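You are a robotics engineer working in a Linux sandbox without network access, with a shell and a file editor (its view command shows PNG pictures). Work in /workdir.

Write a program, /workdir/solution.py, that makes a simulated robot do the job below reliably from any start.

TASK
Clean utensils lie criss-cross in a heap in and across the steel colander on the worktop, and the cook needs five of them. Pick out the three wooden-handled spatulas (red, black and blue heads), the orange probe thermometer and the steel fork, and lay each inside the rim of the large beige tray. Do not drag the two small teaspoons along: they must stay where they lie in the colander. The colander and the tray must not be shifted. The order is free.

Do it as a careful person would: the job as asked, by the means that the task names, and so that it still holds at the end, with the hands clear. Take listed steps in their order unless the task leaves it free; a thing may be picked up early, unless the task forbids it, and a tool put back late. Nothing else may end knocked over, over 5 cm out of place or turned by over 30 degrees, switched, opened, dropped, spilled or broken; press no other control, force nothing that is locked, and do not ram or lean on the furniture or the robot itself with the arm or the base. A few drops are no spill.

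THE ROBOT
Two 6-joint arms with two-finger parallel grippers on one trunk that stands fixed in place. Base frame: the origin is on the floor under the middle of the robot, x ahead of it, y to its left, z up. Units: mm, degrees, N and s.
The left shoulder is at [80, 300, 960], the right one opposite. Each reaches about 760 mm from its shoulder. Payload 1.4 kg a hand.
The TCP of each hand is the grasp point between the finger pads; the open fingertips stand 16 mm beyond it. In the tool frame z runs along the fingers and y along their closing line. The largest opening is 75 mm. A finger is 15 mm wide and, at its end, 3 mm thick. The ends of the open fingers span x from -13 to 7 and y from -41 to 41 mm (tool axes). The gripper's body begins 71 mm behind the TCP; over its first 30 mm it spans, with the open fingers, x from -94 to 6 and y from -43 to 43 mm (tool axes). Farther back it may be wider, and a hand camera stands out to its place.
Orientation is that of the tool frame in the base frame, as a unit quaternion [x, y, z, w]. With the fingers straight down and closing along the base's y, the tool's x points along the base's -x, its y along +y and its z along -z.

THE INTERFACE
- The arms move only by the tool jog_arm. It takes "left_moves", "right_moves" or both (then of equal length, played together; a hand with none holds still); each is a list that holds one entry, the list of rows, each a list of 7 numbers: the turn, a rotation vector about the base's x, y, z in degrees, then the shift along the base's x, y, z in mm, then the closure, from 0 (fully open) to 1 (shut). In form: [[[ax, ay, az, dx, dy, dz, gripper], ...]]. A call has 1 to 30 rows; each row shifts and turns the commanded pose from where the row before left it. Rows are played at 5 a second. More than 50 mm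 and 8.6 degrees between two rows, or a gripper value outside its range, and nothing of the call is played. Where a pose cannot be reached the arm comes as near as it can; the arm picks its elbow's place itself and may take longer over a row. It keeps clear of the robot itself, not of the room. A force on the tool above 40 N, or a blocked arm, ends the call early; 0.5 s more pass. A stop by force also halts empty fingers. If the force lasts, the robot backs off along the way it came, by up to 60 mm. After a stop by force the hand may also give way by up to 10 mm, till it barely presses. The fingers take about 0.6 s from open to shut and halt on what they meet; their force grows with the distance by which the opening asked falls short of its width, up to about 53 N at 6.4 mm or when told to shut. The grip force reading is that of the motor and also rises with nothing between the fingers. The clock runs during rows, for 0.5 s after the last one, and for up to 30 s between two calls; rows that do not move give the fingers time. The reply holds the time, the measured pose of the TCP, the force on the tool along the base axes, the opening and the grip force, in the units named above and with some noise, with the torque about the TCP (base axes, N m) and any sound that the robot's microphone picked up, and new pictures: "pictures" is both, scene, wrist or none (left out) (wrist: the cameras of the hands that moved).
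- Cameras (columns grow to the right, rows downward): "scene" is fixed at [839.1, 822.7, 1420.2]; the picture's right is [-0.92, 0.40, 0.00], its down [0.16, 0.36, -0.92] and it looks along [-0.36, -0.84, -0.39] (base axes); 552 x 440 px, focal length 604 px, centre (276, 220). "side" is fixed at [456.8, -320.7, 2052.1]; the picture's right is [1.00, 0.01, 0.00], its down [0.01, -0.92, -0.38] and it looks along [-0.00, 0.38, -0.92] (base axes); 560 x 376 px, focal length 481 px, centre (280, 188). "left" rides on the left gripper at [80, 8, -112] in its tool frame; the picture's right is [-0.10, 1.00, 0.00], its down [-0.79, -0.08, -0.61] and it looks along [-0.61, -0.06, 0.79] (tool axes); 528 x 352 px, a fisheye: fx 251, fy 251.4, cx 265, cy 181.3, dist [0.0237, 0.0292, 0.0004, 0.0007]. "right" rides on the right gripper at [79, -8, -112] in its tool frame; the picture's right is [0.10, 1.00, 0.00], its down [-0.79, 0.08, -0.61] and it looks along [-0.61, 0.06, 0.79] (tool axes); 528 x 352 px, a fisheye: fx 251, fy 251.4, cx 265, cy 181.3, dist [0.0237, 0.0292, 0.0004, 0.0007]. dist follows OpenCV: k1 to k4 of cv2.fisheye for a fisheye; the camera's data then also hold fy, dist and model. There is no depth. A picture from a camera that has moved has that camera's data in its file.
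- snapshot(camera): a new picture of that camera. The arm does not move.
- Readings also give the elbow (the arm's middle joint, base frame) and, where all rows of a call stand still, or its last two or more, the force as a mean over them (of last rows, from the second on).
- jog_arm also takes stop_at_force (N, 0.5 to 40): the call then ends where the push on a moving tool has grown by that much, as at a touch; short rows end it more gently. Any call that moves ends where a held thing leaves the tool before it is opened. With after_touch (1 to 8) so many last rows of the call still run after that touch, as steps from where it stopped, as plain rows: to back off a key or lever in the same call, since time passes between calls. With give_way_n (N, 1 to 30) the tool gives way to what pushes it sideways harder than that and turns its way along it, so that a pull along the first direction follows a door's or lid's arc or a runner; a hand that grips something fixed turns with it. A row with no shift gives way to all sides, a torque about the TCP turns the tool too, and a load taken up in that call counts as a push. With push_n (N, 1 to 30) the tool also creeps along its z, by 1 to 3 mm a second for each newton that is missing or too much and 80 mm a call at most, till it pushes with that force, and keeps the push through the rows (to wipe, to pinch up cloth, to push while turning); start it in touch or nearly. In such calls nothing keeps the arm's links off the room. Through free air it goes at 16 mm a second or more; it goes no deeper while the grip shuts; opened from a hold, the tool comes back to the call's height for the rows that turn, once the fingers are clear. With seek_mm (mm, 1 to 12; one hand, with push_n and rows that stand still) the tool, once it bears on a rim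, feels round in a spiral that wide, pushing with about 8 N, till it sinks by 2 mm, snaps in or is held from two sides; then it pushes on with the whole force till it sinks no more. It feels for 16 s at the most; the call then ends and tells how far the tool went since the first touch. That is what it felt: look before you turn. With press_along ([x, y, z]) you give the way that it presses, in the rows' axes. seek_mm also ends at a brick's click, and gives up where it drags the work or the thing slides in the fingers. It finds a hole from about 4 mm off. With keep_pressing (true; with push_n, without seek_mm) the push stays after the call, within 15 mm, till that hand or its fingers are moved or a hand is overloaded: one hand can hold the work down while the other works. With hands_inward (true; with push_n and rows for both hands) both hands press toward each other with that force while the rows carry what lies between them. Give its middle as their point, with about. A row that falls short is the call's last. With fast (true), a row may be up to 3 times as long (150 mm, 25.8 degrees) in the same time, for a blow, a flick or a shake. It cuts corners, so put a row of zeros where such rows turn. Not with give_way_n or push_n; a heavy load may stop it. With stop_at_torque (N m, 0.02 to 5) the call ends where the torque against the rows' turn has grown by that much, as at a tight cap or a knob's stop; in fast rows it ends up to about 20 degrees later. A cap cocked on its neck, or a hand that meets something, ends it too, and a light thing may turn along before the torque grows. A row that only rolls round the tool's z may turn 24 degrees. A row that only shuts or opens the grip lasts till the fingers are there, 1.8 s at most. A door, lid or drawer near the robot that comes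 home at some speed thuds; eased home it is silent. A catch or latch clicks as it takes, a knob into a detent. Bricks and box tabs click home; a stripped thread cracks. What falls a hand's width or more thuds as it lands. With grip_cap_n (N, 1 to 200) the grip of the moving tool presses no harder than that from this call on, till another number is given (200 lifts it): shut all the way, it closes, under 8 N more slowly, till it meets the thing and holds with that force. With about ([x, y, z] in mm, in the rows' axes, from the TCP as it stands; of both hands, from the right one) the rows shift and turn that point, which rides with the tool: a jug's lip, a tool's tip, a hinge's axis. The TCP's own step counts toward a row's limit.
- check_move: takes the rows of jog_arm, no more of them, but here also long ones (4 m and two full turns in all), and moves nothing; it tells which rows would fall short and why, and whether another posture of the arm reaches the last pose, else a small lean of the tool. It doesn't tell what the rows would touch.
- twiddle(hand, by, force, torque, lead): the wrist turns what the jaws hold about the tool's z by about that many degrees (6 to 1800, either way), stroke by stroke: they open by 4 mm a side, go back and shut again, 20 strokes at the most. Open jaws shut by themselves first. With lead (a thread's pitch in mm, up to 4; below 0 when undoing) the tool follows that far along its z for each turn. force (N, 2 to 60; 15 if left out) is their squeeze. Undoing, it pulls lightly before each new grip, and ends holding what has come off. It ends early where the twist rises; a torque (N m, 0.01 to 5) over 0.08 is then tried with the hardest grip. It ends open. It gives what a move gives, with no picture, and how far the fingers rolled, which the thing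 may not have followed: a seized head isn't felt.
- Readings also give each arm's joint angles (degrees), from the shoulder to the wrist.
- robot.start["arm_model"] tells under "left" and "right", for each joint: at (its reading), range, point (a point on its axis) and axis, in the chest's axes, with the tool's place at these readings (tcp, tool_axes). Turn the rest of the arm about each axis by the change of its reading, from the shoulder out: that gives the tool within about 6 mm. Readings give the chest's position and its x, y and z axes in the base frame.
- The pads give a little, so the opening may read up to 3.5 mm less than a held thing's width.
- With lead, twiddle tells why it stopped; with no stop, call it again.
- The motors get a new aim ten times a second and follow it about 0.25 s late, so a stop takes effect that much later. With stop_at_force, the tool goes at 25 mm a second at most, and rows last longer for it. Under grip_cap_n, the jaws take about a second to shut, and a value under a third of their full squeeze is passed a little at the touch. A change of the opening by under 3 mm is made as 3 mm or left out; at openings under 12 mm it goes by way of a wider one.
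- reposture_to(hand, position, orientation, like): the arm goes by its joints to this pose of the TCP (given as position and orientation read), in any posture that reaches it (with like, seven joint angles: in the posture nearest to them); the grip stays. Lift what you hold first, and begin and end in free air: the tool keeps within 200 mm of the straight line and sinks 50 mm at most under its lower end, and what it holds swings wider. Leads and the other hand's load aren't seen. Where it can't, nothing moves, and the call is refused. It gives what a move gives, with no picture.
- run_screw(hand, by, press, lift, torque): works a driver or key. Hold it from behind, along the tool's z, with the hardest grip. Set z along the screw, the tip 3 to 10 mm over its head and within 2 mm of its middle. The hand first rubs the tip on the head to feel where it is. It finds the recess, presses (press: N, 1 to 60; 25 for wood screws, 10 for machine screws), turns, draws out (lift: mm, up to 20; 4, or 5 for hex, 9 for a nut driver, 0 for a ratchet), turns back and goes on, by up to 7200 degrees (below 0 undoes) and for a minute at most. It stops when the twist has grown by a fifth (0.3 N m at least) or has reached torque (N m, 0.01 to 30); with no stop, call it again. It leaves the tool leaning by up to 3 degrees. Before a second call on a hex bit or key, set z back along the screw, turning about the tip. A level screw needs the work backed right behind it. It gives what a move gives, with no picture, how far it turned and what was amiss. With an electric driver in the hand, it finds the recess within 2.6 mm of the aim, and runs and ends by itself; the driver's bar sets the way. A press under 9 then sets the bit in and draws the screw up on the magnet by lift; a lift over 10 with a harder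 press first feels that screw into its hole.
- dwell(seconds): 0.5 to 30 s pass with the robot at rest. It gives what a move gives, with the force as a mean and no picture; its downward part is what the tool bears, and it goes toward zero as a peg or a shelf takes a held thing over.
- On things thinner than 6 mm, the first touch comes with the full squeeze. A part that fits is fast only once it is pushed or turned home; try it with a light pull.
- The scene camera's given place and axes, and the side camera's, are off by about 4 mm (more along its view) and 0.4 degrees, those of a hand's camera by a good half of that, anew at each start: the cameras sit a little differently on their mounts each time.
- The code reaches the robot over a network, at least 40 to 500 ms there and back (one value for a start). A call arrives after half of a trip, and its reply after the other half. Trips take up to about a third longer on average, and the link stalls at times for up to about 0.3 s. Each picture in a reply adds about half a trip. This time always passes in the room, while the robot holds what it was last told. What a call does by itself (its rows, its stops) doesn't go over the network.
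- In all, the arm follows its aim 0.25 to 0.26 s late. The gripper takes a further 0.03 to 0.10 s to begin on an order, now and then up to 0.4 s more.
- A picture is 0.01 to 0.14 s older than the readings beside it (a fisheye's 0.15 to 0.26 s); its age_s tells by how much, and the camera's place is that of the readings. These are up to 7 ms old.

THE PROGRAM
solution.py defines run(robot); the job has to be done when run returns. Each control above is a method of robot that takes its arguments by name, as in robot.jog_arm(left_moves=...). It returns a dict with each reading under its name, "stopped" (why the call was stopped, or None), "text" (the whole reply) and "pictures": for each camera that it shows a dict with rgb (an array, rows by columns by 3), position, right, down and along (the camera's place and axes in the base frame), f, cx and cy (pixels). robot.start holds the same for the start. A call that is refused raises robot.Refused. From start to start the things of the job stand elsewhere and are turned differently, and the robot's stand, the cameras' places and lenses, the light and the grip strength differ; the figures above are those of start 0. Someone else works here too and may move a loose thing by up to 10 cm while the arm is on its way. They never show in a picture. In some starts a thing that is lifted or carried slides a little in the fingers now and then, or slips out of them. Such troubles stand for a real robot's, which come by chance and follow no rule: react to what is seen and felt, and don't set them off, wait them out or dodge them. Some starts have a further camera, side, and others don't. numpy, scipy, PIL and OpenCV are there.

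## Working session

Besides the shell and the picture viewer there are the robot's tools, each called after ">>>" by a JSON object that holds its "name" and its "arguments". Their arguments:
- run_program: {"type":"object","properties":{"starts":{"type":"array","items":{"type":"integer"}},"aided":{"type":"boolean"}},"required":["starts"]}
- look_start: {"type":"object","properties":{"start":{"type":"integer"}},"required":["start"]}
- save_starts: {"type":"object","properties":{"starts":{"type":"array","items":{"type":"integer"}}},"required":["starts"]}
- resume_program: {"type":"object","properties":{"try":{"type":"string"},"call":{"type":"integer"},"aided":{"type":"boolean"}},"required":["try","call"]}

Start 0 reads:
time: 0.0
left_position: [306.2, 300.7, 1033.3]
left_orientation: [0.002, 1.0, 0.001, 0.002]
left_contact_force: [0.4, 0.7, -0.5]
left_ft_torque: [-0.04, 0.01, -0.01]
left_finger_gap: 75.0
left_gripper_force: 0.1
left_joint angles: [-0.1, 4.7, 0.0, 87.4, 87.5, 90.1, -0.3]
left_elbow: [102.0, 299.9, 1223.0]
right_position: [235.6, -460.4, 1033.7]
right_orientation: [0.003, 1.0, 0.003, -0.003]
right_contact_force: [-0.3, -0.6, 0.1]
right_ft_torque: [-0.02, -0.01, 0.01]
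right_finger_gap: 75.0
right_gripper_force: 0.2
right_joint angles: [-36.2, 1.5, 0.0, 90.9, 88.1, 89.9, -35.9]
right_elbow: [81.9, -316.0, 1223.9]
chest position: [0.0, 0.0, 959.9]
chest axes: [[1.0, 0.0, 0.0], [0.0, 1.0, 0.0], [0.0, 0.0, 1.0]]
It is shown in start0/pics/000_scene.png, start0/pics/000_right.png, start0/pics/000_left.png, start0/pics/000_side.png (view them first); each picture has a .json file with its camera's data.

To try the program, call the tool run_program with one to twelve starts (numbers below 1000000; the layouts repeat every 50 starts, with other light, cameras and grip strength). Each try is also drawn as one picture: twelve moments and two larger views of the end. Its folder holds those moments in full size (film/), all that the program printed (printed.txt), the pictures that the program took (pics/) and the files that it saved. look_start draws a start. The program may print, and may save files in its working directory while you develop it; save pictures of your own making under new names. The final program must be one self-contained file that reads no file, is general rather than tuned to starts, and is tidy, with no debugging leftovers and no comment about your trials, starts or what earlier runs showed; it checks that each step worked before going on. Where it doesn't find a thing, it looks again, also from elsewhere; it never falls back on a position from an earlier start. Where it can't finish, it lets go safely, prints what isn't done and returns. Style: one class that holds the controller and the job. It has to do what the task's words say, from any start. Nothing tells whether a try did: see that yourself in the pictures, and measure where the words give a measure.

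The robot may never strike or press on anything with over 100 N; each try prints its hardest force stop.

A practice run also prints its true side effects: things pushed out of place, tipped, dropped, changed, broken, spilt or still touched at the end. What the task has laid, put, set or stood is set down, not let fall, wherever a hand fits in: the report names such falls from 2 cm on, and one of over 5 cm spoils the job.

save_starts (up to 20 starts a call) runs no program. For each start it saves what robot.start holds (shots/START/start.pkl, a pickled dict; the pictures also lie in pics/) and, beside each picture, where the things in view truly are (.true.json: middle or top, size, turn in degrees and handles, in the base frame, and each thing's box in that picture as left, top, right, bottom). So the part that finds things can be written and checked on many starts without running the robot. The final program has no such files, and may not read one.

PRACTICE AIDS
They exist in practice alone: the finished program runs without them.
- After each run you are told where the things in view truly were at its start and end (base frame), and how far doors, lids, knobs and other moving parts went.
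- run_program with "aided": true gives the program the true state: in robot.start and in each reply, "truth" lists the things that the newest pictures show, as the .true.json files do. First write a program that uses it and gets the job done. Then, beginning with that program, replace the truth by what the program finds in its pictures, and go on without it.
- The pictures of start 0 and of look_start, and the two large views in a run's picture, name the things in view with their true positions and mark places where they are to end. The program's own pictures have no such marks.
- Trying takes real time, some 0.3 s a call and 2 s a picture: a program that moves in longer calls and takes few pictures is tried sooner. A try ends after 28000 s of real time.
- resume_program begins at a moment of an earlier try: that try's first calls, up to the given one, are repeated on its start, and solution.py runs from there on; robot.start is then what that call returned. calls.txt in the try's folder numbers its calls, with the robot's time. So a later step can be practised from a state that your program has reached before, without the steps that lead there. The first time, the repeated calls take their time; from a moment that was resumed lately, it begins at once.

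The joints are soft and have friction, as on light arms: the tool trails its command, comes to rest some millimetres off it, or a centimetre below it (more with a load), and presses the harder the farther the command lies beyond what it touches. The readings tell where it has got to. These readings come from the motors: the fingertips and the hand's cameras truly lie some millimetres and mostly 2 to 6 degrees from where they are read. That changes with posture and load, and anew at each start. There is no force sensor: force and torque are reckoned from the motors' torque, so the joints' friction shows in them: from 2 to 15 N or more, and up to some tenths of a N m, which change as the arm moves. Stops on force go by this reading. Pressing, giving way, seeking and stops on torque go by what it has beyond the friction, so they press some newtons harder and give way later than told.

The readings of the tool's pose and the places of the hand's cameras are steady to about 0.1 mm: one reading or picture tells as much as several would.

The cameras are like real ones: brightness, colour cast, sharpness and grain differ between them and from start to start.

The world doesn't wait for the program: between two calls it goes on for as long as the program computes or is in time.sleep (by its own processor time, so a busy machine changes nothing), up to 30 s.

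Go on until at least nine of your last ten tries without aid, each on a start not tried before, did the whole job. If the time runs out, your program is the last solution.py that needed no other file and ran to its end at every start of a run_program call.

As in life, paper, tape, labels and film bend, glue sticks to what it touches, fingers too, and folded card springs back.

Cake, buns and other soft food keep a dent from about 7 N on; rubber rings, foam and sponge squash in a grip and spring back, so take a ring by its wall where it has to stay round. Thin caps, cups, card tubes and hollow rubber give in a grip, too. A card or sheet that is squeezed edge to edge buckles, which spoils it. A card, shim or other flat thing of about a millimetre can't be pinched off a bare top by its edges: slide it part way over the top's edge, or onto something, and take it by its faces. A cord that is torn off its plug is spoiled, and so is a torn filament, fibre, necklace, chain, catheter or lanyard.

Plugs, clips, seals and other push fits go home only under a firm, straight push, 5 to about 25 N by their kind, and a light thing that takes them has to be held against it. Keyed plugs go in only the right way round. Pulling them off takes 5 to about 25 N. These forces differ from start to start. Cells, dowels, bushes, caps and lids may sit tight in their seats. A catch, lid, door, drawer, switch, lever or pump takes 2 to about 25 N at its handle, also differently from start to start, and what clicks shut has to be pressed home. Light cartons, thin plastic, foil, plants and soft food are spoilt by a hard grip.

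```bash
cd /workdir && ls -laR . | head -60 && cat start0/pics/*.json | head -200; nproc; free -g; python3 -c "import sys; print(sys.version)"; pip list 2>/dev/null
```

```text
.:
total 16
drwxr-xr-x  4 agent agent 4096 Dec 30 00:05 .
drwxr-xr-x 22 root  root  4096 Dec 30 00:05 ..
drwxr-xr-x  2 agent agent 4096 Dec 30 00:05 pics
drwxr-xr-x  3 agent agent 4096 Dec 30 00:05 start0

./pics:
total 8
drwxr-xr-x 2 agent agent 4096 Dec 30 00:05 .
drwxr-xr-x 4 agent agent 4096 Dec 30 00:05 ..

./start0:
total 12
drwxr-xr-x 3 agent agent 4096 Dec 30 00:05 .
drwxr-xr-x 4 agent agent 4096 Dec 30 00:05 ..
drwxr-xr-x 2 agent agent 4096 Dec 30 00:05 pics

./start0/pics:
total 1184
drwxr-xr-x 2 agent agent   4096 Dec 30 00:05 .
drwxr-xr-x 3 agent agent   4096 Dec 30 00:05 ..
-rw-r--r-- 1 agent agent    271 Jan  1  1970 000_left.json
-rw-r--r-- 1 agent agent 242470 Jan  1  1970 000_left.png
-rw-r--r-- 1 agent agent    271 Jan  1  1970 000_right.json
-rw-r--r-- 1 agent agent 274036 Jan  1  1970 000_right.png
-rw-r--r-- 1 agent agent    194 Jan  1  1970 000_scene.json
-rw-r--r-- 1 agent agent 384407 Jan  1  1970 000_scene.png
-rw-r--r-- 1 agent agent    195 Jan  1  1970 000_side.json
-rw-r--r-- 1 agent agent 281530 Jan  1  1970 000_side.png
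{"position": [225.6, 308.2, 1145.4], "right": [0.1011, 0.9949, 0.0023], "down": [0.7829, -0.081, 0.6168], "along": [0.6139, -0.0606, -0.7871], "f": 251.0, "cx": 265.0, "cy": 181.3, "fy": 251.4, "dist": [0.0237, 0.0292, 0.0004, 0.0007], "model": "fisheye", "age_s": 0.178}{"position": [157.6, -469.5, 1146.6], "right": [-0.0925, 0.9957, 0.007], "down": [0.7906, 0.0692, 0.6084], "along": [0.6053, 0.0618, -0.7936], "f": 251.0, "cx": 265.0, "cy": 181.3, "fy": 251.4, "dist": [0.0237, 0.0292, 0.0004, 0.0007], "model": "fisheye", "age_s": 0.215}{"position": [839.1, 822.7, 1420.2], "right": [-0.9181, 0.3964, 0.0], "down": [0.1563, 0.3619, -0.919], "along": [-0.3643, -0.8437, -0.3942], "f": 604.4, "cx": 276.0, "cy": 220.0, "age_s": 0.02}{"position": [456.8, -320.7, 2052.1], "right": [0.9999, 0.0105, 0.0], "down": [0.0097, -0.9248, -0.3803], "along": [-0.004, 0.3803, -0.9248], "f": 481.3, "cx": 280.0, "cy": 188.0, "age_s": 0.018}2
               total        used        free      shared  buff/cache   available
Mem:               3           0           3           0           0           3
Swap:              0           0           0
3.13.15 (main, Aug  5 2026, 12:25:43) [GCC 15.3.0]
```

View /workdir/start0/pics/000_scene.png

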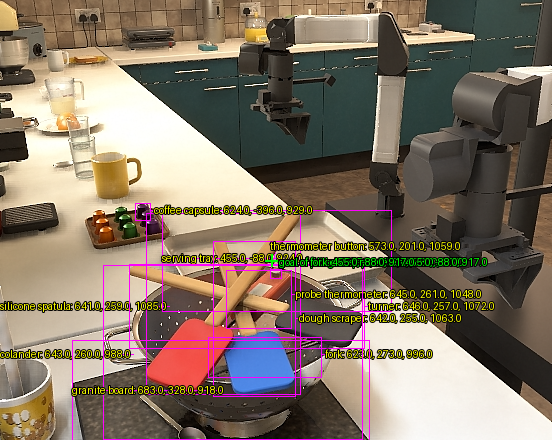

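View /workdir/start0/pics/000_side.png

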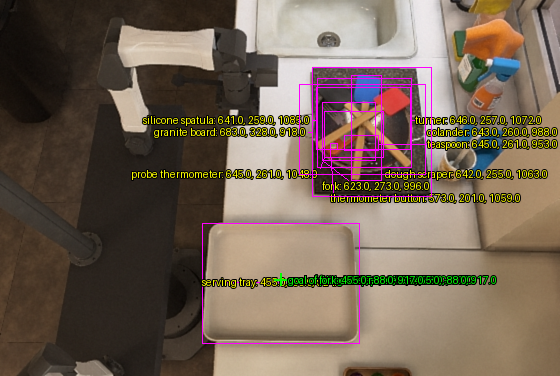

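View /workdir/start0/pics/000_left.png

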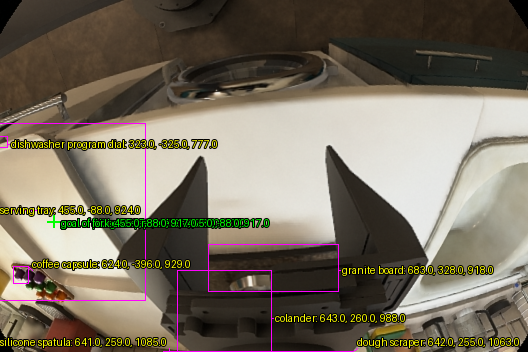

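View /workdir/start0/pics/000_right.png

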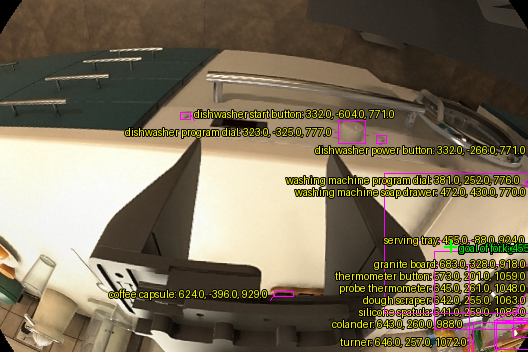

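>>> {"name": "save_starts", "arguments": {"starts": [0,1,2,3,4,5,6,7,8,9,10,11,12,13,14,15,16,17,18,19]}}

```text
shots/0: start.pkl, pics/000_scene.true.json, pics/000_right.true.json, pics/000_left.true.json, pics/000_side.true.json
shots/1: start.pkl, pics/000_scene.true.json, pics/000_right.true.json, pics/000_left.true.json, pics/000_side.true.json
shots/2: start.pkl, pics/000_scene.true.json, pics/000_right.true.json, pics/000_left.true.json, pics/000_side.true.json
shots/3: start.pkl, pics/000_scene.true.json, pics/000_right.true.json, pics/000_left.true.json, pics/000_side.true.json
shots/4: start.pkl, pics/000_scene.true.json, pics/000_right.true.json, pics/000_left.true.json, pics/000_side.true.json
shots/5: start.pkl, pics/000_scene.true.json, pics/000_right.true.json, pics/000_left.true.json, pics/000_side.true.json
shots/6: start.pkl, pics/000_scene.true.json, pics/000_right.true.json, pics/000_left.true.json, pics/000_side.true.json
shots/7: start.pkl, pics/000_scene.true.json, pics/000_right.true.json, pics/000_left.true.json, pics/000_side.true.json
shots/8: start.pkl, pics/000_scene.true.json, pics/000_right.true.json, pics/000_left.true.json, pics/000_side.true.json
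shots/9: start.pkl, pics/000_scene.true.json, pics/000_right.true.json, pics/000_left.true.json, pics/000_side.true.json
shots/10: start.pkl, pics/000_scene.true.json, pics/000_right.true.json, pics/000_left.true.json, pics/000_side.true.json
shots/11: start.pkl, pics/000_scene.true.json, pics/000_right.true.json, pics/000_left.true.json, pics/000_side.true.json
shots/12: start.pkl, pics/000_scene.true.json, pics/000_right.true.json, pics/000_left.true.json, pics/000_side.true.json
shots/13: start.pkl, pics/000_scene.true.json, pics/000_right.true.json, pics/000_left.true.json, pics/000_side.true.json
shots/14: start.pkl, pics/000_scene.true.json, pics/000_right.true.json, pics/000_left.true.json, pics/000_side.true.json
shots/15: start.pkl, pics/000_scene.true.json, pics/000_right.true.json, pics/000_left.true.json, pics/000_side.true.json
shots/16: start.pkl, pics/000_scene.true.json, pics/000_right.true.json, pics/000_left.true.json, pics/000_side.true.json
shots/17: start.pkl, pics/000_scene.true.json, pics/000_right.true.json, pics/000_left.true.json, pics/000_side.true.json
shots/18: start.pkl, pics/000_scene.true.json, pics/000_right.true.json, pics/000_left.true.json, pics/000_side.true.json
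shots/19: start.pkl, pics/000_scene.true.json, pics/000_right.true.json, pics/000_left.true.json, pics/000_side.true.json
```

>>> {"name": "save_starts", "arguments": {"starts": [20,21,22,23,24,25,26,27,28,29]}}

```text
shots/20: start.pkl, pics/000_scene.true.json, pics/000_right.true.json, pics/000_left.true.json, pics/000_side.true.json
shots/21: start.pkl, pics/000_scene.true.json, pics/000_right.true.json, pics/000_left.true.json, pics/000_side.true.json
shots/22: start.pkl, pics/000_scene.true.json, pics/000_right.true.json, pics/000_left.true.json, pics/000_side.true.json
shots/23: start.pkl, pics/000_scene.true.json, pics/000_right.true.json, pics/000_left.true.json, pics/000_side.true.json
shots/24: start.pkl, pics/000_scene.true.json, pics/000_right.true.json, pics/000_left.true.json, pics/000_side.true.json
shots/25: start.pkl, pics/000_scene.true.json, pics/000_right.true.json, pics/000_left.true.json, pics/000_side.true.json
shots/26: start.pkl, pics/000_scene.true.json, pics/000_right.true.json, pics/000_left.true.json, pics/000_side.true.json
shots/27: start.pkl, pics/000_scene.true.json, pics/000_right.true.json, pics/000_left.true.json, pics/000_side.true.json
shots/28: start.pkl, pics/000_scene.true.json, pics/000_right.true.json, pics/000_left.true.json, pics/000_side.true.json
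shots/29: start.pkl, pics/000_scene.true.json, pics/000_right.true.json, pics/000_left.true.json, pics/000_side.true.json
```

```bash
cd /workdir && mkdir -p dev && cat > dev/summ.py <<'E'
import json,glob,pickle,sys,os
for s in range(50):
    if not os.path.exists(f'shots/{s}'): continue
    st=pickle.load(open(f'shots/{s}/start.pkl','rb'))
    th={}
    for f in glob.glob(f'shots/{s}/pics/*.true.json'):
        for t in json.load(open(f))['things']:
            th[t['name']+str(t['centre'])]=t
    print('== start',s,list(st['pictures']),st['left_position'],st['right_position'],st['chest position'], 'scene',st['pictures']['scene']['position'])
    for t in sorted(th.values(),key=lambda t:-t['centre'][2]):
        if 'size' in t and 'capsule' not in t['name']:
            print('   %-20s'%t['name'],t['centre'],t['size'],t['yaw'],t['tilt'],t['foot_top_z'])
E
python3 dev/summ.py | head -170
```

```text
== start 0 ['scene', 'right', 'left', 'side'] [306.2, 300.7, 1033.3] [235.6, -460.4, 1033.7] [0.0, 0.0, 959.9] scene [ 839.1  822.7 1420.2]
   silicone spatula     [641.0, 259.0, 1085.0] [290.0, 60.0, 10.0] 40.0 13 [1047.0, 1123.0]
   turner               [646.0, 257.0, 1072.0] [290.0, 60.0, 10.0] 130.0 3 [1064.0, 1081.0]
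   dough scraper        [642.0, 255.0, 1063.0] [290.0, 60.0, 10.0] 80.0 3 [1050.0, 1076.0]
   probe thermometer    [645.0, 261.0, 1048.0] [220.0, 34.0, 18.0] 40.0 1 [1037.0, 1059.0]
   fork                 [623.0, 273.0, 996.0] [190.0, 24.0, 4.0] 142.0 30 [947.0, 1045.0]
   colander             [643.0, 260.0, 988.0] [300.0, 236.0, 125.0] 0.0 0 [926.0, 1051.0]
   teaspoon             [645.0, 261.0, 953.0] [125.0, 26.0, 9.0] 20.0 1 [948.0, 959.0]
   serving tray         [455.0, -88.0, 924.0] [350.0, 275.0, 28.0] 0.0 0 [910.0, 938.0]
   granite board        [683.0, 328.0, 918.0] [294.0, 384.0, 16.0] 0.0 0 [910.0, 926.0]
== start 1 ['scene', 'right', 'left', 'side'] [303.2, 300.0, 1032.2] [237.7, -462.1, 1034.4] [0.0, -0.1, 960.0] scene [ 645.9 -957.8 1257.9]
   silicone spatula     [604.0, 160.0, 1085.0] [290.0, 60.0, 10.0] 40.0 13 [1047.0, 1123.0]
   turner               [609.0, 157.0, 1072.0] [290.0, 60.0, 10.0] 130.0 3 [1064.0, 1081.0]
   dough scraper        [605.0, 155.0, 1063.0] [290.0, 60.0, 10.0] 80.0 3 [1050.0, 1076.0]
   probe thermometer    [608.0, 161.0, 1048.0] [220.0, 34.0, 18.0] 40.0 1 [1037.0, 1059.0]
   fork                 [586.0, 173.0, 996.0] [190.0, 24.0, 4.0] 142.0 30 [947.0, 1045.0]
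   colander             [606.0, 160.0, 988.0] [300.0, 236.0, 125.0] 0.0 0 [926.0, 1051.0]
   teaspoon             [608.0, 161.0, 953.0] [125.0, 26.0, 9.0] 20.0 1 [948.0, 959.0]
   serving tray         [455.0, -188.0, 924.0] [350.0, 275.0, 28.0] 0.0 0 [910.0, 938.0]
   granite board        [646.0, 228.0, 918.0] [294.0, 384.0, 16.0] 0.0 0 [910.0, 926.0]
== start 2 ['scene', 'right', 'left', 'side'] [306.3, 300.7, 1033.0] [237.2, -462.5, 1034.4] [-0.0, 0.0, 959.9] scene [1060.4 -695.3 1421.9]
   silicone spatula     [568.0, 91.0, 1085.0] [290.0, 60.0, 10.0] 40.0 13 [1046.0, 1123.0]
   turner               [573.0, 88.0, 1072.0] [290.0, 60.0, 10.0] 130.0 3 [1064.0, 1081.0]
   dough scraper        [569.0, 86.0, 1063.0] [290.0, 60.0, 10.0] 80.0 3 [1050.0, 1076.0]
   probe thermometer    [572.0, 92.0, 1048.0] [220.0, 34.0, 18.0] 40.0 1 [1037.0, 1059.0]
   fork                 [550.0, 104.0, 996.0] [190.0, 24.0, 4.0] 142.0 30 [947.0, 1045.0]
   colander             [570.0, 91.0, 988.0] [300.0, 236.0, 125.0] 0.0 0 [926.0, 1051.0]
   teaspoon             [572.0, 92.0, 953.0] [125.0, 26.0, 9.0] 20.0 1 [948.0, 959.0]
   teaspoon             [660.0, 91.0, 930.0] [125.0, 26.0, 9.0] 110.0 1 [924.0, 936.0]
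   serving tray         [505.0, -188.0, 924.0] [350.0, 275.0, 28.0] 0.0 0 [910.0, 938.0]
   granite board        [610.0, 159.0, 918.0] [294.0, 384.0, 16.0] 0.0 0 [910.0, 926.0]
== start 3 ['scene', 'right', 'left', 'side'] [305.2, 298.3, 887.7] [292.8, -376.0, 884.2] [0.1, -0.0, 960.1] scene [ 502.3  825.7 1414.7]
   silicone spatula     [568.0, 179.0, 1085.0] [290.0, 60.0, 10.0] 40.0 13 [1047.0, 1123.0]
   turner               [573.0, 177.0, 1072.0] [290.0, 60.0, 10.0] 130.0 3 [1064.0, 1081.0]
   dough scraper        [569.0, 175.0, 1063.0] [290.0, 60.0, 10.0] 80.0 3 [1050.0, 1076.0]
   probe thermometer    [572.0, 181.0, 1048.0] [220.0, 34.0, 18.0] 40.0 1 [1037.0, 1059.0]
   fork                 [550.0, 193.0, 996.0] [190.0, 24.0, 4.0] 142.0 30 [947.0, 1045.0]
   colander             [570.0, 180.0, 988.0] [300.0, 236.0, 125.0] 0.0 0 [926.0, 1051.0]
   teaspoon             [572.0, 181.0, 953.0] [125.0, 26.0, 9.0] 20.0 1 [948.0, 959.0]
   serving tray         [505.0, -138.0, 924.0] [350.0, 275.0, 28.0] 0.0 0 [910.0, 938.0]
   granite board        [610.0, 248.0, 918.0] [294.0, 384.0, 16.0] 0.0 0 [910.0, 926.0]
== start 4 ['scene', 'right', 'left', 'side'] [307.2, 301.9, 1033.5] [236.8, -462.8, 1034.8] [0.0, 0.0, 960.0] scene [ 506.   819.9 1365.8]
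   silicone spatula     [656.0, 109.0, 1085.0] [290.0, 60.0, 10.0] 40.0 13 [1047.0, 1123.0]
   turner               [661.0, 107.0, 1072.0] [290.0, 60.0, 10.0] 130.0 3 [1064.0, 1081.0]
   dough scraper        [657.0, 105.0, 1063.0] [290.0, 60.0, 10.0] 80.0 3 [1050.0, 1076.0]
   probe thermometer    [660.0, 111.0, 1048.0] [220.0, 34.0, 18.0] 40.0 1 [1037.0, 1059.0]
   fork                 [638.0, 123.0, 996.0] [190.0, 24.0, 4.0] 142.0 30 [947.0, 1045.0]
   colander             [658.0, 110.0, 988.0] [300.0, 236.0, 125.0] 0.0 0 [926.0, 1051.0]
   teaspoon             [660.0, 111.0, 953.0] [125.0, 26.0, 9.0] 20.0 1 [948.0, 959.0]
   serving tray         [505.0, -238.0, 924.0] [350.0, 275.0, 28.0] 0.0 0 [910.0, 938.0]
   granite board        [698.0, 178.0, 918.0] [294.0, 384.0, 16.0] 0.0 0 [910.0, 926.0]
== start 5 ['scene', 'right', 'left', 'side'] [304.3, 302.5, 1033.4] [236.6, -462.6, 1034.5] [0.1, 0.1, 959.9] scene [ 366.5  817.5 1424.9]
   silicone spatula     [580.0, 209.0, 1085.0] [290.0, 60.0, 10.0] 40.0 13 [1047.0, 1123.0]
   turner               [585.0, 207.0, 1072.0] [290.0, 60.0, 10.0] 130.0 3 [1064.0, 1081.0]
   dough scraper        [581.0, 205.0, 1063.0] [290.0, 60.0, 10.0] 80.0 3 [1050.0, 1076.0]
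   probe thermometer    [584.0, 211.0, 1048.0] [220.0, 34.0, 18.0] 40.0 1 [1037.0, 1059.0]
   fork                 [562.0, 223.0, 996.0] [190.0, 24.0, 4.0] 142.0 30 [947.0, 1045.0]
   colander             [582.0, 210.0, 988.0] [300.0, 236.0, 125.0] 0.0 0 [926.0, 1051.0]
   teaspoon             [584.0, 211.0, 953.0] [125.0, 26.0, 9.0] 20.0 1 [948.0, 959.0]
   teaspoon             [672.0, 210.0, 930.0] [125.0, 26.0, 9.0] 110.0 1 [924.0, 936.0]
   serving tray         [455.0, -138.0, 924.0] [350.0, 275.0, 28.0] 0.0 0 [910.0, 938.0]
   granite board        [622.0, 278.0, 918.0] [294.0, 384.0, 16.0] 0.0 0 [910.0, 926.0]
== start 6 ['scene', 'right', 'left', 'side'] [292.8, 375.9, 880.2] [306.4, -300.4, 884.1] [-0.0, 0.1, 959.9] scene [ 707.1  900.3 1294.3]
   silicone spatula     [520.0, 260.0, 1085.0] [290.0, 60.0, 10.0] 40.0 13 [1047.0, 1123.0]
   turner               [525.0, 257.0, 1072.0] [290.0, 60.0, 10.0] 130.0 3 [1064.0, 1081.0]
   dough scraper        [521.0, 255.0, 1063.0] [290.0, 60.0, 10.0] 80.0 3 [1050.0, 1076.0]
   probe thermometer    [524.0, 261.0, 1048.0] [220.0, 34.0, 18.0] 40.0 1 [1037.0, 1059.0]
   fork                 [502.0, 273.0, 996.0] [190.0, 24.0, 4.0] 142.0 30 [947.0, 1045.0]
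   colander             [522.0, 260.0, 988.0] [300.0, 236.0, 125.0] 0.0 0 [926.0, 1051.0]
   teaspoon             [524.0, 261.0, 953.0] [125.0, 26.0, 9.0] 20.0 1 [948.0, 959.0]
   teaspoon             [612.0, 260.0, 930.0] [125.0, 26.0, 9.0] 110.0 1 [924.0, 936.0]
   serving tray         [505.0, -88.0, 924.0] [350.0, 275.0, 28.0] 0.0 0 [910.0, 938.0]
   granite board        [562.0, 328.0, 918.0] [294.0, 384.0, 16.0] 0.0 0 [910.0, 926.0]
== start 7 ['scene', 'right', 'left', 'side'] [292.7, 377.9, 884.5] [291.3, -377.5, 884.2] [0.0, -0.1, 960.0] scene [ 306.4  859.1 1408.2]
   silicone spatula     [531.0, 210.0, 1084.0] [290.0, 60.0, 10.0] 39.0 13 [1046.0, 1123.0]
   turner               [535.0, 207.0, 1072.0] [290.0, 60.0, 10.0] 130.0 3 [1064.0, 1081.0]
   dough scraper        [531.0, 205.0, 1063.0] [290.0, 60.0, 10.0] 80.0 3 [1050.0, 1076.0]
   probe thermometer    [534.0, 211.0, 1048.0] [220.0, 34.0, 18.0] 40.0 1 [1037.0, 1059.0]
   fork                 [512.0, 223.0, 996.0] [190.0, 24.0, 4.0] 142.0 30 [947.0, 1045.0]
   colander             [532.0, 210.0, 988.0] [300.0, 236.0, 125.0] 0.0 0 [926.0, 1051.0]
   teaspoon             [534.0, 211.0, 953.0] [125.0, 26.0, 9.0] 20.0 1 [948.0, 959.0]
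   teaspoon             [622.0, 210.0, 930.0] [125.0, 26.0, 9.0] 110.0 1 [924.0, 936.0]
   serving tray         [505.0, -138.0, 924.0] [350.0, 275.0, 28.0] 0.0 0 [910.0, 938.0]
   granite board        [572.0, 278.0, 918.0] [294.0, 384.0, 16.0] 0.0 0 [910.0, 926.0]
== start 8 ['scene', 'right', 'left', 'side'] [396.9, 299.7, 885.6] [307.1, -300.4, 884.6] [-0.1, 0.2, 959.9] scene [ 359.1  757.6 1438.9]
   silicone spatula     [600.0, 109.0, 1085.0] [290.0, 60.0, 10.0] 40.0 13 [1047.0, 1123.0]
   turner               [605.0, 107.0, 1072.0] [290.0, 60.0, 10.0] 130.0 3 [1064.0, 1081.0]
   dough scraper        [601.0, 105.0, 1063.0] [290.0, 60.0, 10.0] 80.0 3 [1050.0, 1076.0]
   probe thermometer    [604.0, 111.0, 1048.0] [220.0, 34.0, 18.0] 40.0 1 [1037.0, 1059.0]
   fork                 [582.0, 123.0, 996.0] [190.0, 24.0, 4.0] 142.0 30 [947.0, 1045.0]
   colander             [602.0, 110.0, 988.0] [300.0, 236.0, 125.0] 0.0 0 [926.0, 1051.0]
   teaspoon             [604.0, 111.0, 953.0] [125.0, 26.0, 9.0] 20.0 1 [948.0, 959.0]
   teaspoon             [692.0, 110.0, 930.0] [125.0, 26.0, 9.0] 110.0 1 [924.0, 936.0]
   serving tray         [605.0, -238.0, 924.0] [350.0, 275.0, 28.0] 0.0 0 [910.0, 938.0]
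   granite board        [642.0, 178.0, 918.0] [294.0, 384.0, 16.0] 0.0 0 [910.0, 926.0]
== start 9 ['scene', 'right', 'left', 'side'] [290.3, 376.1, 888.6] [294.3, -378.0, 884.5] [0.1, 0.1, 959.8] scene [1201.  -919.1 1618.9]
   silicone spatula     [568.0, 240.0, 1085.0] [290.0, 60.0, 10.0] 40.0 13 [1047.0, 1123.0]
   turner               [573.0, 238.0, 1072.0] [290.0, 60.0, 10.0] 130.0 3 [1064.0, 1081.0]
   dough scraper        [569.0, 236.0, 1063.0] [290.0, 60.0, 10.0] 80.0 3 [1050.0, 1076.0]
   probe thermometer    [572.0, 242.0, 1048.0] [220.0, 34.0, 18.0] 40.0 1 [1037.0, 1059.0]
   fork                 [550.0, 254.0, 996.0] [190.0, 24.0, 4.0] 142.0 30 [947.0, 1045.0]
   colander             [570.0, 241.0, 988.0] [300.0, 236.0, 125.0] 0.0 0 [926.0, 1051.0]
   teaspoon             [572.0, 242.0, 953.0] [125.0, 26.0, 9.0] 20.0 1 [948.0, 959.0]
   serving tray         [505.0, -138.0, 924.0] [350.0, 275.0, 28.0] 0.0 0 [910.0, 938.0]
   granite board        [610.0, 309.0, 918.0] [294.0, 384.0, 16.0] 0.0 0 [910.0, 926.0]
== start 10 ['scene', 'right', 'left', 'side'] [305.9, 302.4, 884.7] [292.5, -378.1, 884.6] [0.0, -0.2, 960.0] scene [ 647.6  857.7 1402.8]
   silicone spatula     [619.0, 210.0, 1085.0] [290.0, 60.0, 10.0] 40.0 13 [1046.0, 1123.0]
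   turner               [624.0, 207.0, 1072.0] [290.0, 60.0, 10.0] 130.0 3 [1064.0, 1081.0]
   dough scraper        [620.0, 205.0, 1063.0] [290.0, 60.0, 10.0] 80.0 3 [1050.0, 1076.0]
   probe thermometer    [623.0, 211.0, 1048.0] [220.0, 34.0, 18.0] 40.0 1 [1037.0, 1059.0]
   fork                 [601.0, 223.0, 996.0] [190.0, 24.0, 4.0] 142.0 30 [947.0, 1045.0]
   colander             [621.0, 210.0, 988.0] [300.0, 236.0, 125.0] 0.0 0 [926.0, 1051.0]
   teaspoon             [623.0, 211.0, 953.0] [125.0, 26.0, 9.0] 20.0 1 [948.0, 959.0]
   serving tray         [505.0, -138.0, 924.0] [350.0, 275.0, 28.0] 0.0 0 [910.0, 938.0]
   granite board        [661.0, 278.0, 918.0] [294.0, 384.0, 16.0] 0.0 0 [910.0, 926.0]
== start 11 ['scene', 'right', 'left', 'side'] [304.8, 300.3, 884.8] [293.5, -376.1, 884.5] [-0.0, 0.0, 960.0] scene [ 619.5  876.  1402.8]
   silicone spatula     [667.0, 210.0, 1085.0] [290.0, 60.0, 10.0] 40.0 13 [1046.0, 1123.0]
   turner               [671.0, 207.0, 1072.0] [290.0, 60.0, 10.0] 130.0 3 [1064.0, 1081.0]
   dough scraper        [667.0, 205.0, 1063.0] [290.0, 60.0, 10.0] 80.0 3 [1050.0, 1076.0]
   probe thermometer    [670.0, 211.0, 1048.0] [220.0, 34.0, 18.0] 40.0 1 [1037.0, 1059.0]
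   fork                 [648.0, 223.0, 996.0] [190.0, 24.0, 4.0] 142.0 30 [947.0, 1045.0]
   colander             [668.0, 210.0, 988.0] [300.0, 236.0, 125.0] 0.0 0 [926.0, 1051.0]
   serving tray         [505.0, -138.0, 924.0] [350.0, 275.0, 28.0] 0.0 0 [910.0, 938.0]
== start 12 ['scene', 'right', 'left', 'side'] [308.6, 301.1, 1032.7] [237.1, -463.3, 1034.9] [0.0, -0.0, 959.9] scene [ 618.5 1089.1 1548.4]
   silicone spatula     [517.0, 160.0, 1084.0] [290.0, 60.0, 10.0] 40.0 13 [1046.0, 1123.0]
   turner               [521.0, 157.0, 1072.0] [290.0, 60.0, 10.0] 130.0 3 [1064.0, 1081.0]
   dough scraper        [517.0, 155.0, 1063.0] [290.0, 60.0, 10.0] 80.0 3 [1050.0, 1076.0]
   probe thermometer    [520.0, 161.0, 1048.0] [220.0, 34.0, 18.0] 40.0 1 [1037.0, 1059.0]
   fork                 [498.0, 173.0, 996.0] [190.0, 24.0, 4.0] 142.0 30 [947.0, 1045.0]
   colander             [518.0, 160.0, 988.0] [300.0, 236.0, 125.0] 0.0 0 [926.0, 1051.0]
   teaspoon             [520.0, 161.0, 953.0] [125.0, 26.0, 9.0] 20.0 1 [948.0, 959.0]
   teaspoon             [608.0, 160.0, 930.0] [125.0, 26.0, 9.0] 110.0 1 [924.0, 936.0]
   serving tray         [505.0, -188.0, 924.0] [350.0, 275.0, 28.0] 0.0 0 [910.0, 938.0]
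   granite board        [558.0, 228.0, 918.0] [294.0, 384.0, 16.0] 0.0 0 [910.0, 926.0]
== start 13 ['scene', 'right', 'left', 'side'] [302.3, 299.9, 887.4] [293.0, -376.0, 883.8] [-0.0, 0.0, 960.0] scene [ 300.4 1089.2 1610.9]
   silicone spatula     [567.0, 145.0, 1085.0] [290.0, 60.0, 10.0] 40.0 13 [1047.0, 1123.0]
   turner               [573.0, 143.0, 1072.0] [290.0, 60.0, 10.0] 130.0 3 [1064.0, 1081.0]
   dough scraper        [569.0, 141.0, 1063.0] [290.0, 60.0, 10.0] 80.0 3 [1050.0, 1076.0]
   probe thermometer    [572.0, 147.0, 1048.0] [220.0, 34.0, 18.0] 40.0 1 [1037.0, 1059.0]
   fork                 [550.0, 159.0, 996.0] [190.0, 24.0, 4.0] 142.0 30 [947.0, 1045.0]
   colander             [570.0, 146.0, 988.0] [300.0, 236.0, 125.0] 0.0 0 [926.0, 1051.0]
   teaspoon             [572.0, 147.0, 953.0] [125.0, 26.0, 9.0] 20.0 1 [948.0, 959.0]
   serving tray         [505.0, -138.0, 924.0] [350.0, 275.0, 28.0] 0.0 0 [910.0, 938.0]
   granite board        [610.0, 214.0, 918.0] [294.0, 384.0, 16.0] 0.0 0 [910.0, 926.0]
== start 14 ['scene', 'right', 'left', 'side'] [304.6, 300.4, 884.9] [309.0, -299.1, 884.8] [-0.1, 0.0, 960.0] scene [ 414.8  831.5 1432.3]
   silicone spatula     [615.0, 159.0, 1085.0] [290.0, 60.0, 10.0] 40.0 13 [1047.0, 1123.0]
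   turner               [620.0, 157.0, 1072.0] [290.0, 60.0, 10.0] 130.0 3 [1064.0, 1081.0]
   dough scraper        [616.0, 155.0, 1063.0] [290.0, 60.0, 10.0] 80.0 3 [1050.0, 1076.0]
   probe thermometer    [619.0, 161.0, 1048.0] [220.0, 34.0, 18.0] 40.0 1 [1037.0, 1059.0]
   fork                 [597.0, 173.0, 996.0] [190.0, 24.0, 4.0] 142.0 30 [947.0, 1045.0]
   colander             [617.0, 160.0, 988.0] [300.0, 236.0, 125.0] 0.0 0 [926.0, 1051.0]
   teaspoon             [619.0, 161.0, 953.0] [125.0, 26.0, 9.0] 20.0 1 [948.0, 959.0]
   teaspoon             [707.0, 160.0, 930.0] [125.0, 26.0, 9.0] 110.0 1 [924.0, 936.0]
   serving tray         [655.0, -188.0, 924.0] [350.0, 275.0, 28.0] 0.0 0 [910.0, 938.0]
   granite board        [657.0, 228.0, 918.0] [294.0, 384.0, 16.0] 0.0 0 [910.0, 926.0]
== start 15 ['scene', 'right', 'left', 'side'] [396.6, 300.8, 885.0] [306.9, -298.7, 884.4] [-0.1, 0.0, 959.9] scene [ 511.9  774.7 1452.8]
   silicone spatula     [609.0, 109.0, 1085.0] [290.0, 60.0, 10.0] 40.0 13 [1047.0, 1123.0]
   turner               [614.0, 107.0, 1072.0] [290.0, 60.0, 10.0] 130.0 3 [1064.0, 1081.0]
   dough scraper        [610.0, 105.0, 1063.0] [290.0, 60.0, 10.0] 80.0 3 [1050.0, 1076.0]
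   probe thermometer    [613.0, 111.0, 1048.0] [220.0, 34.0, 18.0] 40.0 1 [1037.0, 1059.0]
   fork                 [591.0, 123.0, 996.0] [190.0, 24.0, 4.0] 142.0 30 [947.0, 1045.0]
   colander             [611.0, 110.0, 988.0] [300.0, 236.0, 125.0] 0.0 0 [926.0, 1051.0]
   teaspoon             [613.0, 111.0, 953.0] [125.0, 26.0, 9.0] 20.0 1 [948.0, 959.0]
   teaspoon             [701.0, 110.0, 930.0] [125.0, 26.0, 9.0] 110.0 1 [924.0, 936.0]
   serving tray         [605.0, -238.0, 924.0] [350.0, 275.0, 28.0] 0.0 0 [910.0, 938.0]
   granite board        [651.0, 178.0, 918.0] [294.0, 384.0, 16.0] 0.0 0 [910.0, 926.0]
== start 16 ['scene', 'right', 'left', 'side'] [307.0, 300.5, 885.2] [306.1, -299.2, 884.5] [-0.1, -0.0, 959.9] scene [  759.4 -1577.9  1480.8]
   silicone spatula     [565.0, 209.0, 1085.0] [290.0, 60.0, 10.0] 40.0 13 [1047.0, 1123.0]
   turner               [570.0, 207.0, 1072.0] [290.0, 60.0, 10.0] 130.0 3 [1064.0, 1081.0]
   dough scraper        [566.0, 205.0, 1063.0] [290.0, 60.0, 10.0] 80.0 3 [1050.0, 1076.0]Traceback (most recent call last):
  File "/workdir/dev/summ.py", line 12, in <module>
    print('   %-20s'%t['name'],t['centre'],t['size'],t['yaw'],t['tilt'],t['foot_top_z'])
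    ~~~~~^^^^^^^^^^^^^^^^^^^^^^^^^^^^^^^^^^^^^^^^^^^^^^^^^^^^^^^^^^^^^^^^^^^^^^^^^^^^^^^
BrokenPipeError: [Errno 32] Broken pipe
```

```bash
cd /workdir && cat > dev/summ.py <<'E'
import json,glob,pickle,sys,os
import numpy as np
for s in range(50):
    if not os.path.exists(f'shots/{s}'): continue
    st=pickle.load(open(f'shots/{s}/start.pkl','rb'))
    th={}
    for f in glob.glob(f'shots/{s}/pics/*.true.json'):
        for t in json.load(open(f))['things']:
            th[t['name']]=t
    c=np.array(th['colander']['centre'])
    o=f"{s:2d} {'S' if 'side' in st['pictures'] else '-'} L{np.round(st['left_position']).astype(int)} R{np.round(st['right_position']).astype(int)} col{c.astype(int)} {th['colander']['yaw']:.0f} tray{np.array(th['serving tray']['centre']).astype(int)} {th['serving tray']['yaw']:.0f} |"
    for n in ['silicone spatula','turner','dough scraper','probe thermometer','fork']:
        t=th[n]; d=(np.array(t['centre'])-c).astype(int); o+=f" {d[0]},{d[1]},{t['yaw']:.0f}"
    print(o, np.round(st['pictures']['scene']['position']).astype(int))
E
python3 dev/summ.py
python3 - <<'E'
import cv2,numpy as np
for cam in ['scene','side']:
    ims=[cv2.resize(cv2.imread(f'/workdir/shots/{s}/pics/000_{cam}.png'),(480,360)) for s in range(12)]
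    cv2.imwrite(f'/workdir/dev/m_{cam}.png',np.vstack([np.hstack(ims[i*4:i*4+4]) for i in range(3)]))
E
```

```text
 0 S L[ 306  301 1033] R[ 236 -460 1034] col[643 260 988] 0 tray[455 -88 924] 0 | -2,-1,40 3,-3,130 -1,-5,80 2,1,40 -20,13,142 [ 839  823 1420]
 1 S L[ 303  300 1032] R[ 238 -462 1034] col[606 160 988] 0 tray[ 455 -188  924] 0 | -2,0,40 3,-3,130 -1,-5,80 2,1,40 -20,13,142 [ 646 -958 1258]
 2 S L[ 306  301 1033] R[ 237 -462 1034] col[570  91 988] 0 tray[ 505 -188  924] 0 | -2,0,40 3,-3,130 -1,-5,80 2,1,40 -20,13,142 [1060 -695 1422]
 3 S L[305 298 888] R[ 293 -376  884] col[570 180 988] 0 tray[ 505 -138  924] 0 | -2,-1,40 3,-3,130 -1,-5,80 2,1,40 -20,13,142 [ 502  826 1415]
 4 S L[ 307  302 1034] R[ 237 -463 1035] col[658 110 988] 0 tray[ 505 -238  924] 0 | -2,-1,40 3,-3,130 -1,-5,80 2,1,40 -20,13,142 [ 506  820 1366]
 5 S L[ 304  302 1033] R[ 237 -463 1034] col[582 210 988] 0 tray[ 455 -138  924] 0 | -2,-1,40 3,-3,130 -1,-5,80 2,1,40 -20,13,142 [ 366  818 1425]
 6 S L[293 376 880] R[ 306 -300  884] col[522 260 988] 0 tray[505 -88 924] 0 | -2,0,40 3,-3,130 -1,-5,80 2,1,40 -20,13,142 [ 707  900 1294]
 7 S L[293 378 884] R[ 291 -378  884] col[532 210 988] 0 tray[ 505 -138  924] 0 | -1,0,39 3,-3,130 -1,-5,80 2,1,40 -20,13,142 [ 306  859 1408]
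 8 S L[397 300 886] R[ 307 -300  885] col[602 110 988] 0 tray[ 605 -238  924] 0 | -2,-1,40 3,-3,130 -1,-5,80 2,1,40 -20,13,142 [ 359  758 1439]
 9 S L[290 376 889] R[ 294 -378  884] col[570 241 988] 0 tray[ 505 -138  924] 0 | -2,-1,40 3,-3,130 -1,-5,80 2,1,40 -20,13,142 [1201 -919 1619]
10 S L[306 302 885] R[ 292 -378  885] col[621 210 988] 0 tray[ 505 -138  924] 0 | -2,0,40 3,-3,130 -1,-5,80 2,1,40 -20,13,142 [ 648  858 1403]
11 S L[305 300 885] R[ 294 -376  884] col[668 210 988] 0 tray[ 505 -138  924] 0 | -1,0,40 3,-3,130 -1,-5,80 2,1,40 -20,13,142 [ 620  876 1403]
12 S L[ 309  301 1033] R[ 237 -463 1035] col[518 160 988] 0 tray[ 505 -188  924] 0 | -1,0,40 3,-3,130 -1,-5,80 2,1,40 -20,13,142 [ 618 1089 1548]
13 S L[302 300 887] R[ 293 -376  884] col[570 146 988] 0 tray[ 505 -138  924] 0 | -3,-1,40 3,-3,130 -1,-5,80 2,1,40 -20,13,142 [ 300 1089 1611]
14 S L[305 300 885] R[ 309 -299  885] col[617 160 988] 0 tray[ 655 -188  924] 0 | -2,-1,40 3,-3,130 -1,-5,80 2,1,40 -20,13,142 [ 415  832 1432]
15 S L[397 301 885] R[ 307 -299  884] col[611 110 988] 0 tray[ 605 -238  924] 0 | -2,-1,40 3,-3,130 -1,-5,80 2,1,40 -20,13,142 [ 512  775 1453]
16 S L[307 300 885] R[ 306 -299  884] col[567 210 988] 0 tray[ 605 -138  924] 0 | -2,-1,40 3,-3,130 -1,-5,80 2,1,40 -20,13,142 [  759 -1578  1481]
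17 S L[ 306  300 1033] R[ 238 -462 1034] col[570 113 988] 0 tray[ 505 -188  924] 0 | -3,-1,40 3,-3,130 -1,-5,80 2,1,40 -20,13,142 [ 1053 -1079  1601]
18 S L[ 306  300 1033] R[ 238 -461 1034] col[570 160 988] 0 tray[ 455 -188  924] 0 | -2,-1,40 3,-3,130 -1,-5,80 2,1,40 -20,13,142 [ 854 -799 1494]
19 S L[498 300 885] R[ 307 -299 1035] col[ 645 -140  988] 0 tray[ 455 -488  924] 0 | -2,0,40 3,-3,130 -1,-5,80 2,1,40 -20,13,142 [1012 -922 1474]
20 S L[398 300 885] R[ 307 -298  884] col[636 110 988] 0 tray[ 605 -238  924] 0 | -2,-1,40 3,-3,130 -1,-5,80 2,1,40 -20,13,142 [  893 -1559  1580]
21 S L[398 299 885] R[ 306 -299  884] col[599 110 988] 0 tray[ 605 -238  924] 0 | -2,0,40 3,-3,130 -1,-5,80 2,1,40 -20,13,142 [ 1213 -1473  1495]
22 S L[ 242  468 1035] R[ 236 -463 1034] col[412 210 988] 0 tray[ 455 -138  924] 0 | -2,-1,40 3,-3,130 -1,-5,80 2,1,40 -20,13,142 [  757 -1219  1396]
23 S L[ 237  462 1035] R[ 237 -464 1035] col[409 210 988] 0 tray[ 455 -138  924] 0 | -2,0,40 3,-3,130 -1,-5,80 2,1,40 -20,13,142 [ 984 -722 1284]
24 S L[306 300 885] R[ 307 -300  884] col[619 160 988] 0 tray[ 655 -188  924] 0 | -2,0,40 3,-3,130 -1,-5,80 2,1,40 -20,13,142 [ 472  822 1476]
25 S L[307 300 885] R[ 306 -299  885] col[585 160 988] 0 tray[ 655 -188  924] 0 | -2,-1,40 3,-3,130 -1,-5,80 2,1,40 -20,13,142 [ 538  849 1408]Traceback (most recent call last):
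  File "/workdir/dev/summ.py", line 10, in <module>
    c=np.array(th['colander']['centre'])
               ~~^^^^^^^^^^^^
KeyError: 'colander'
```

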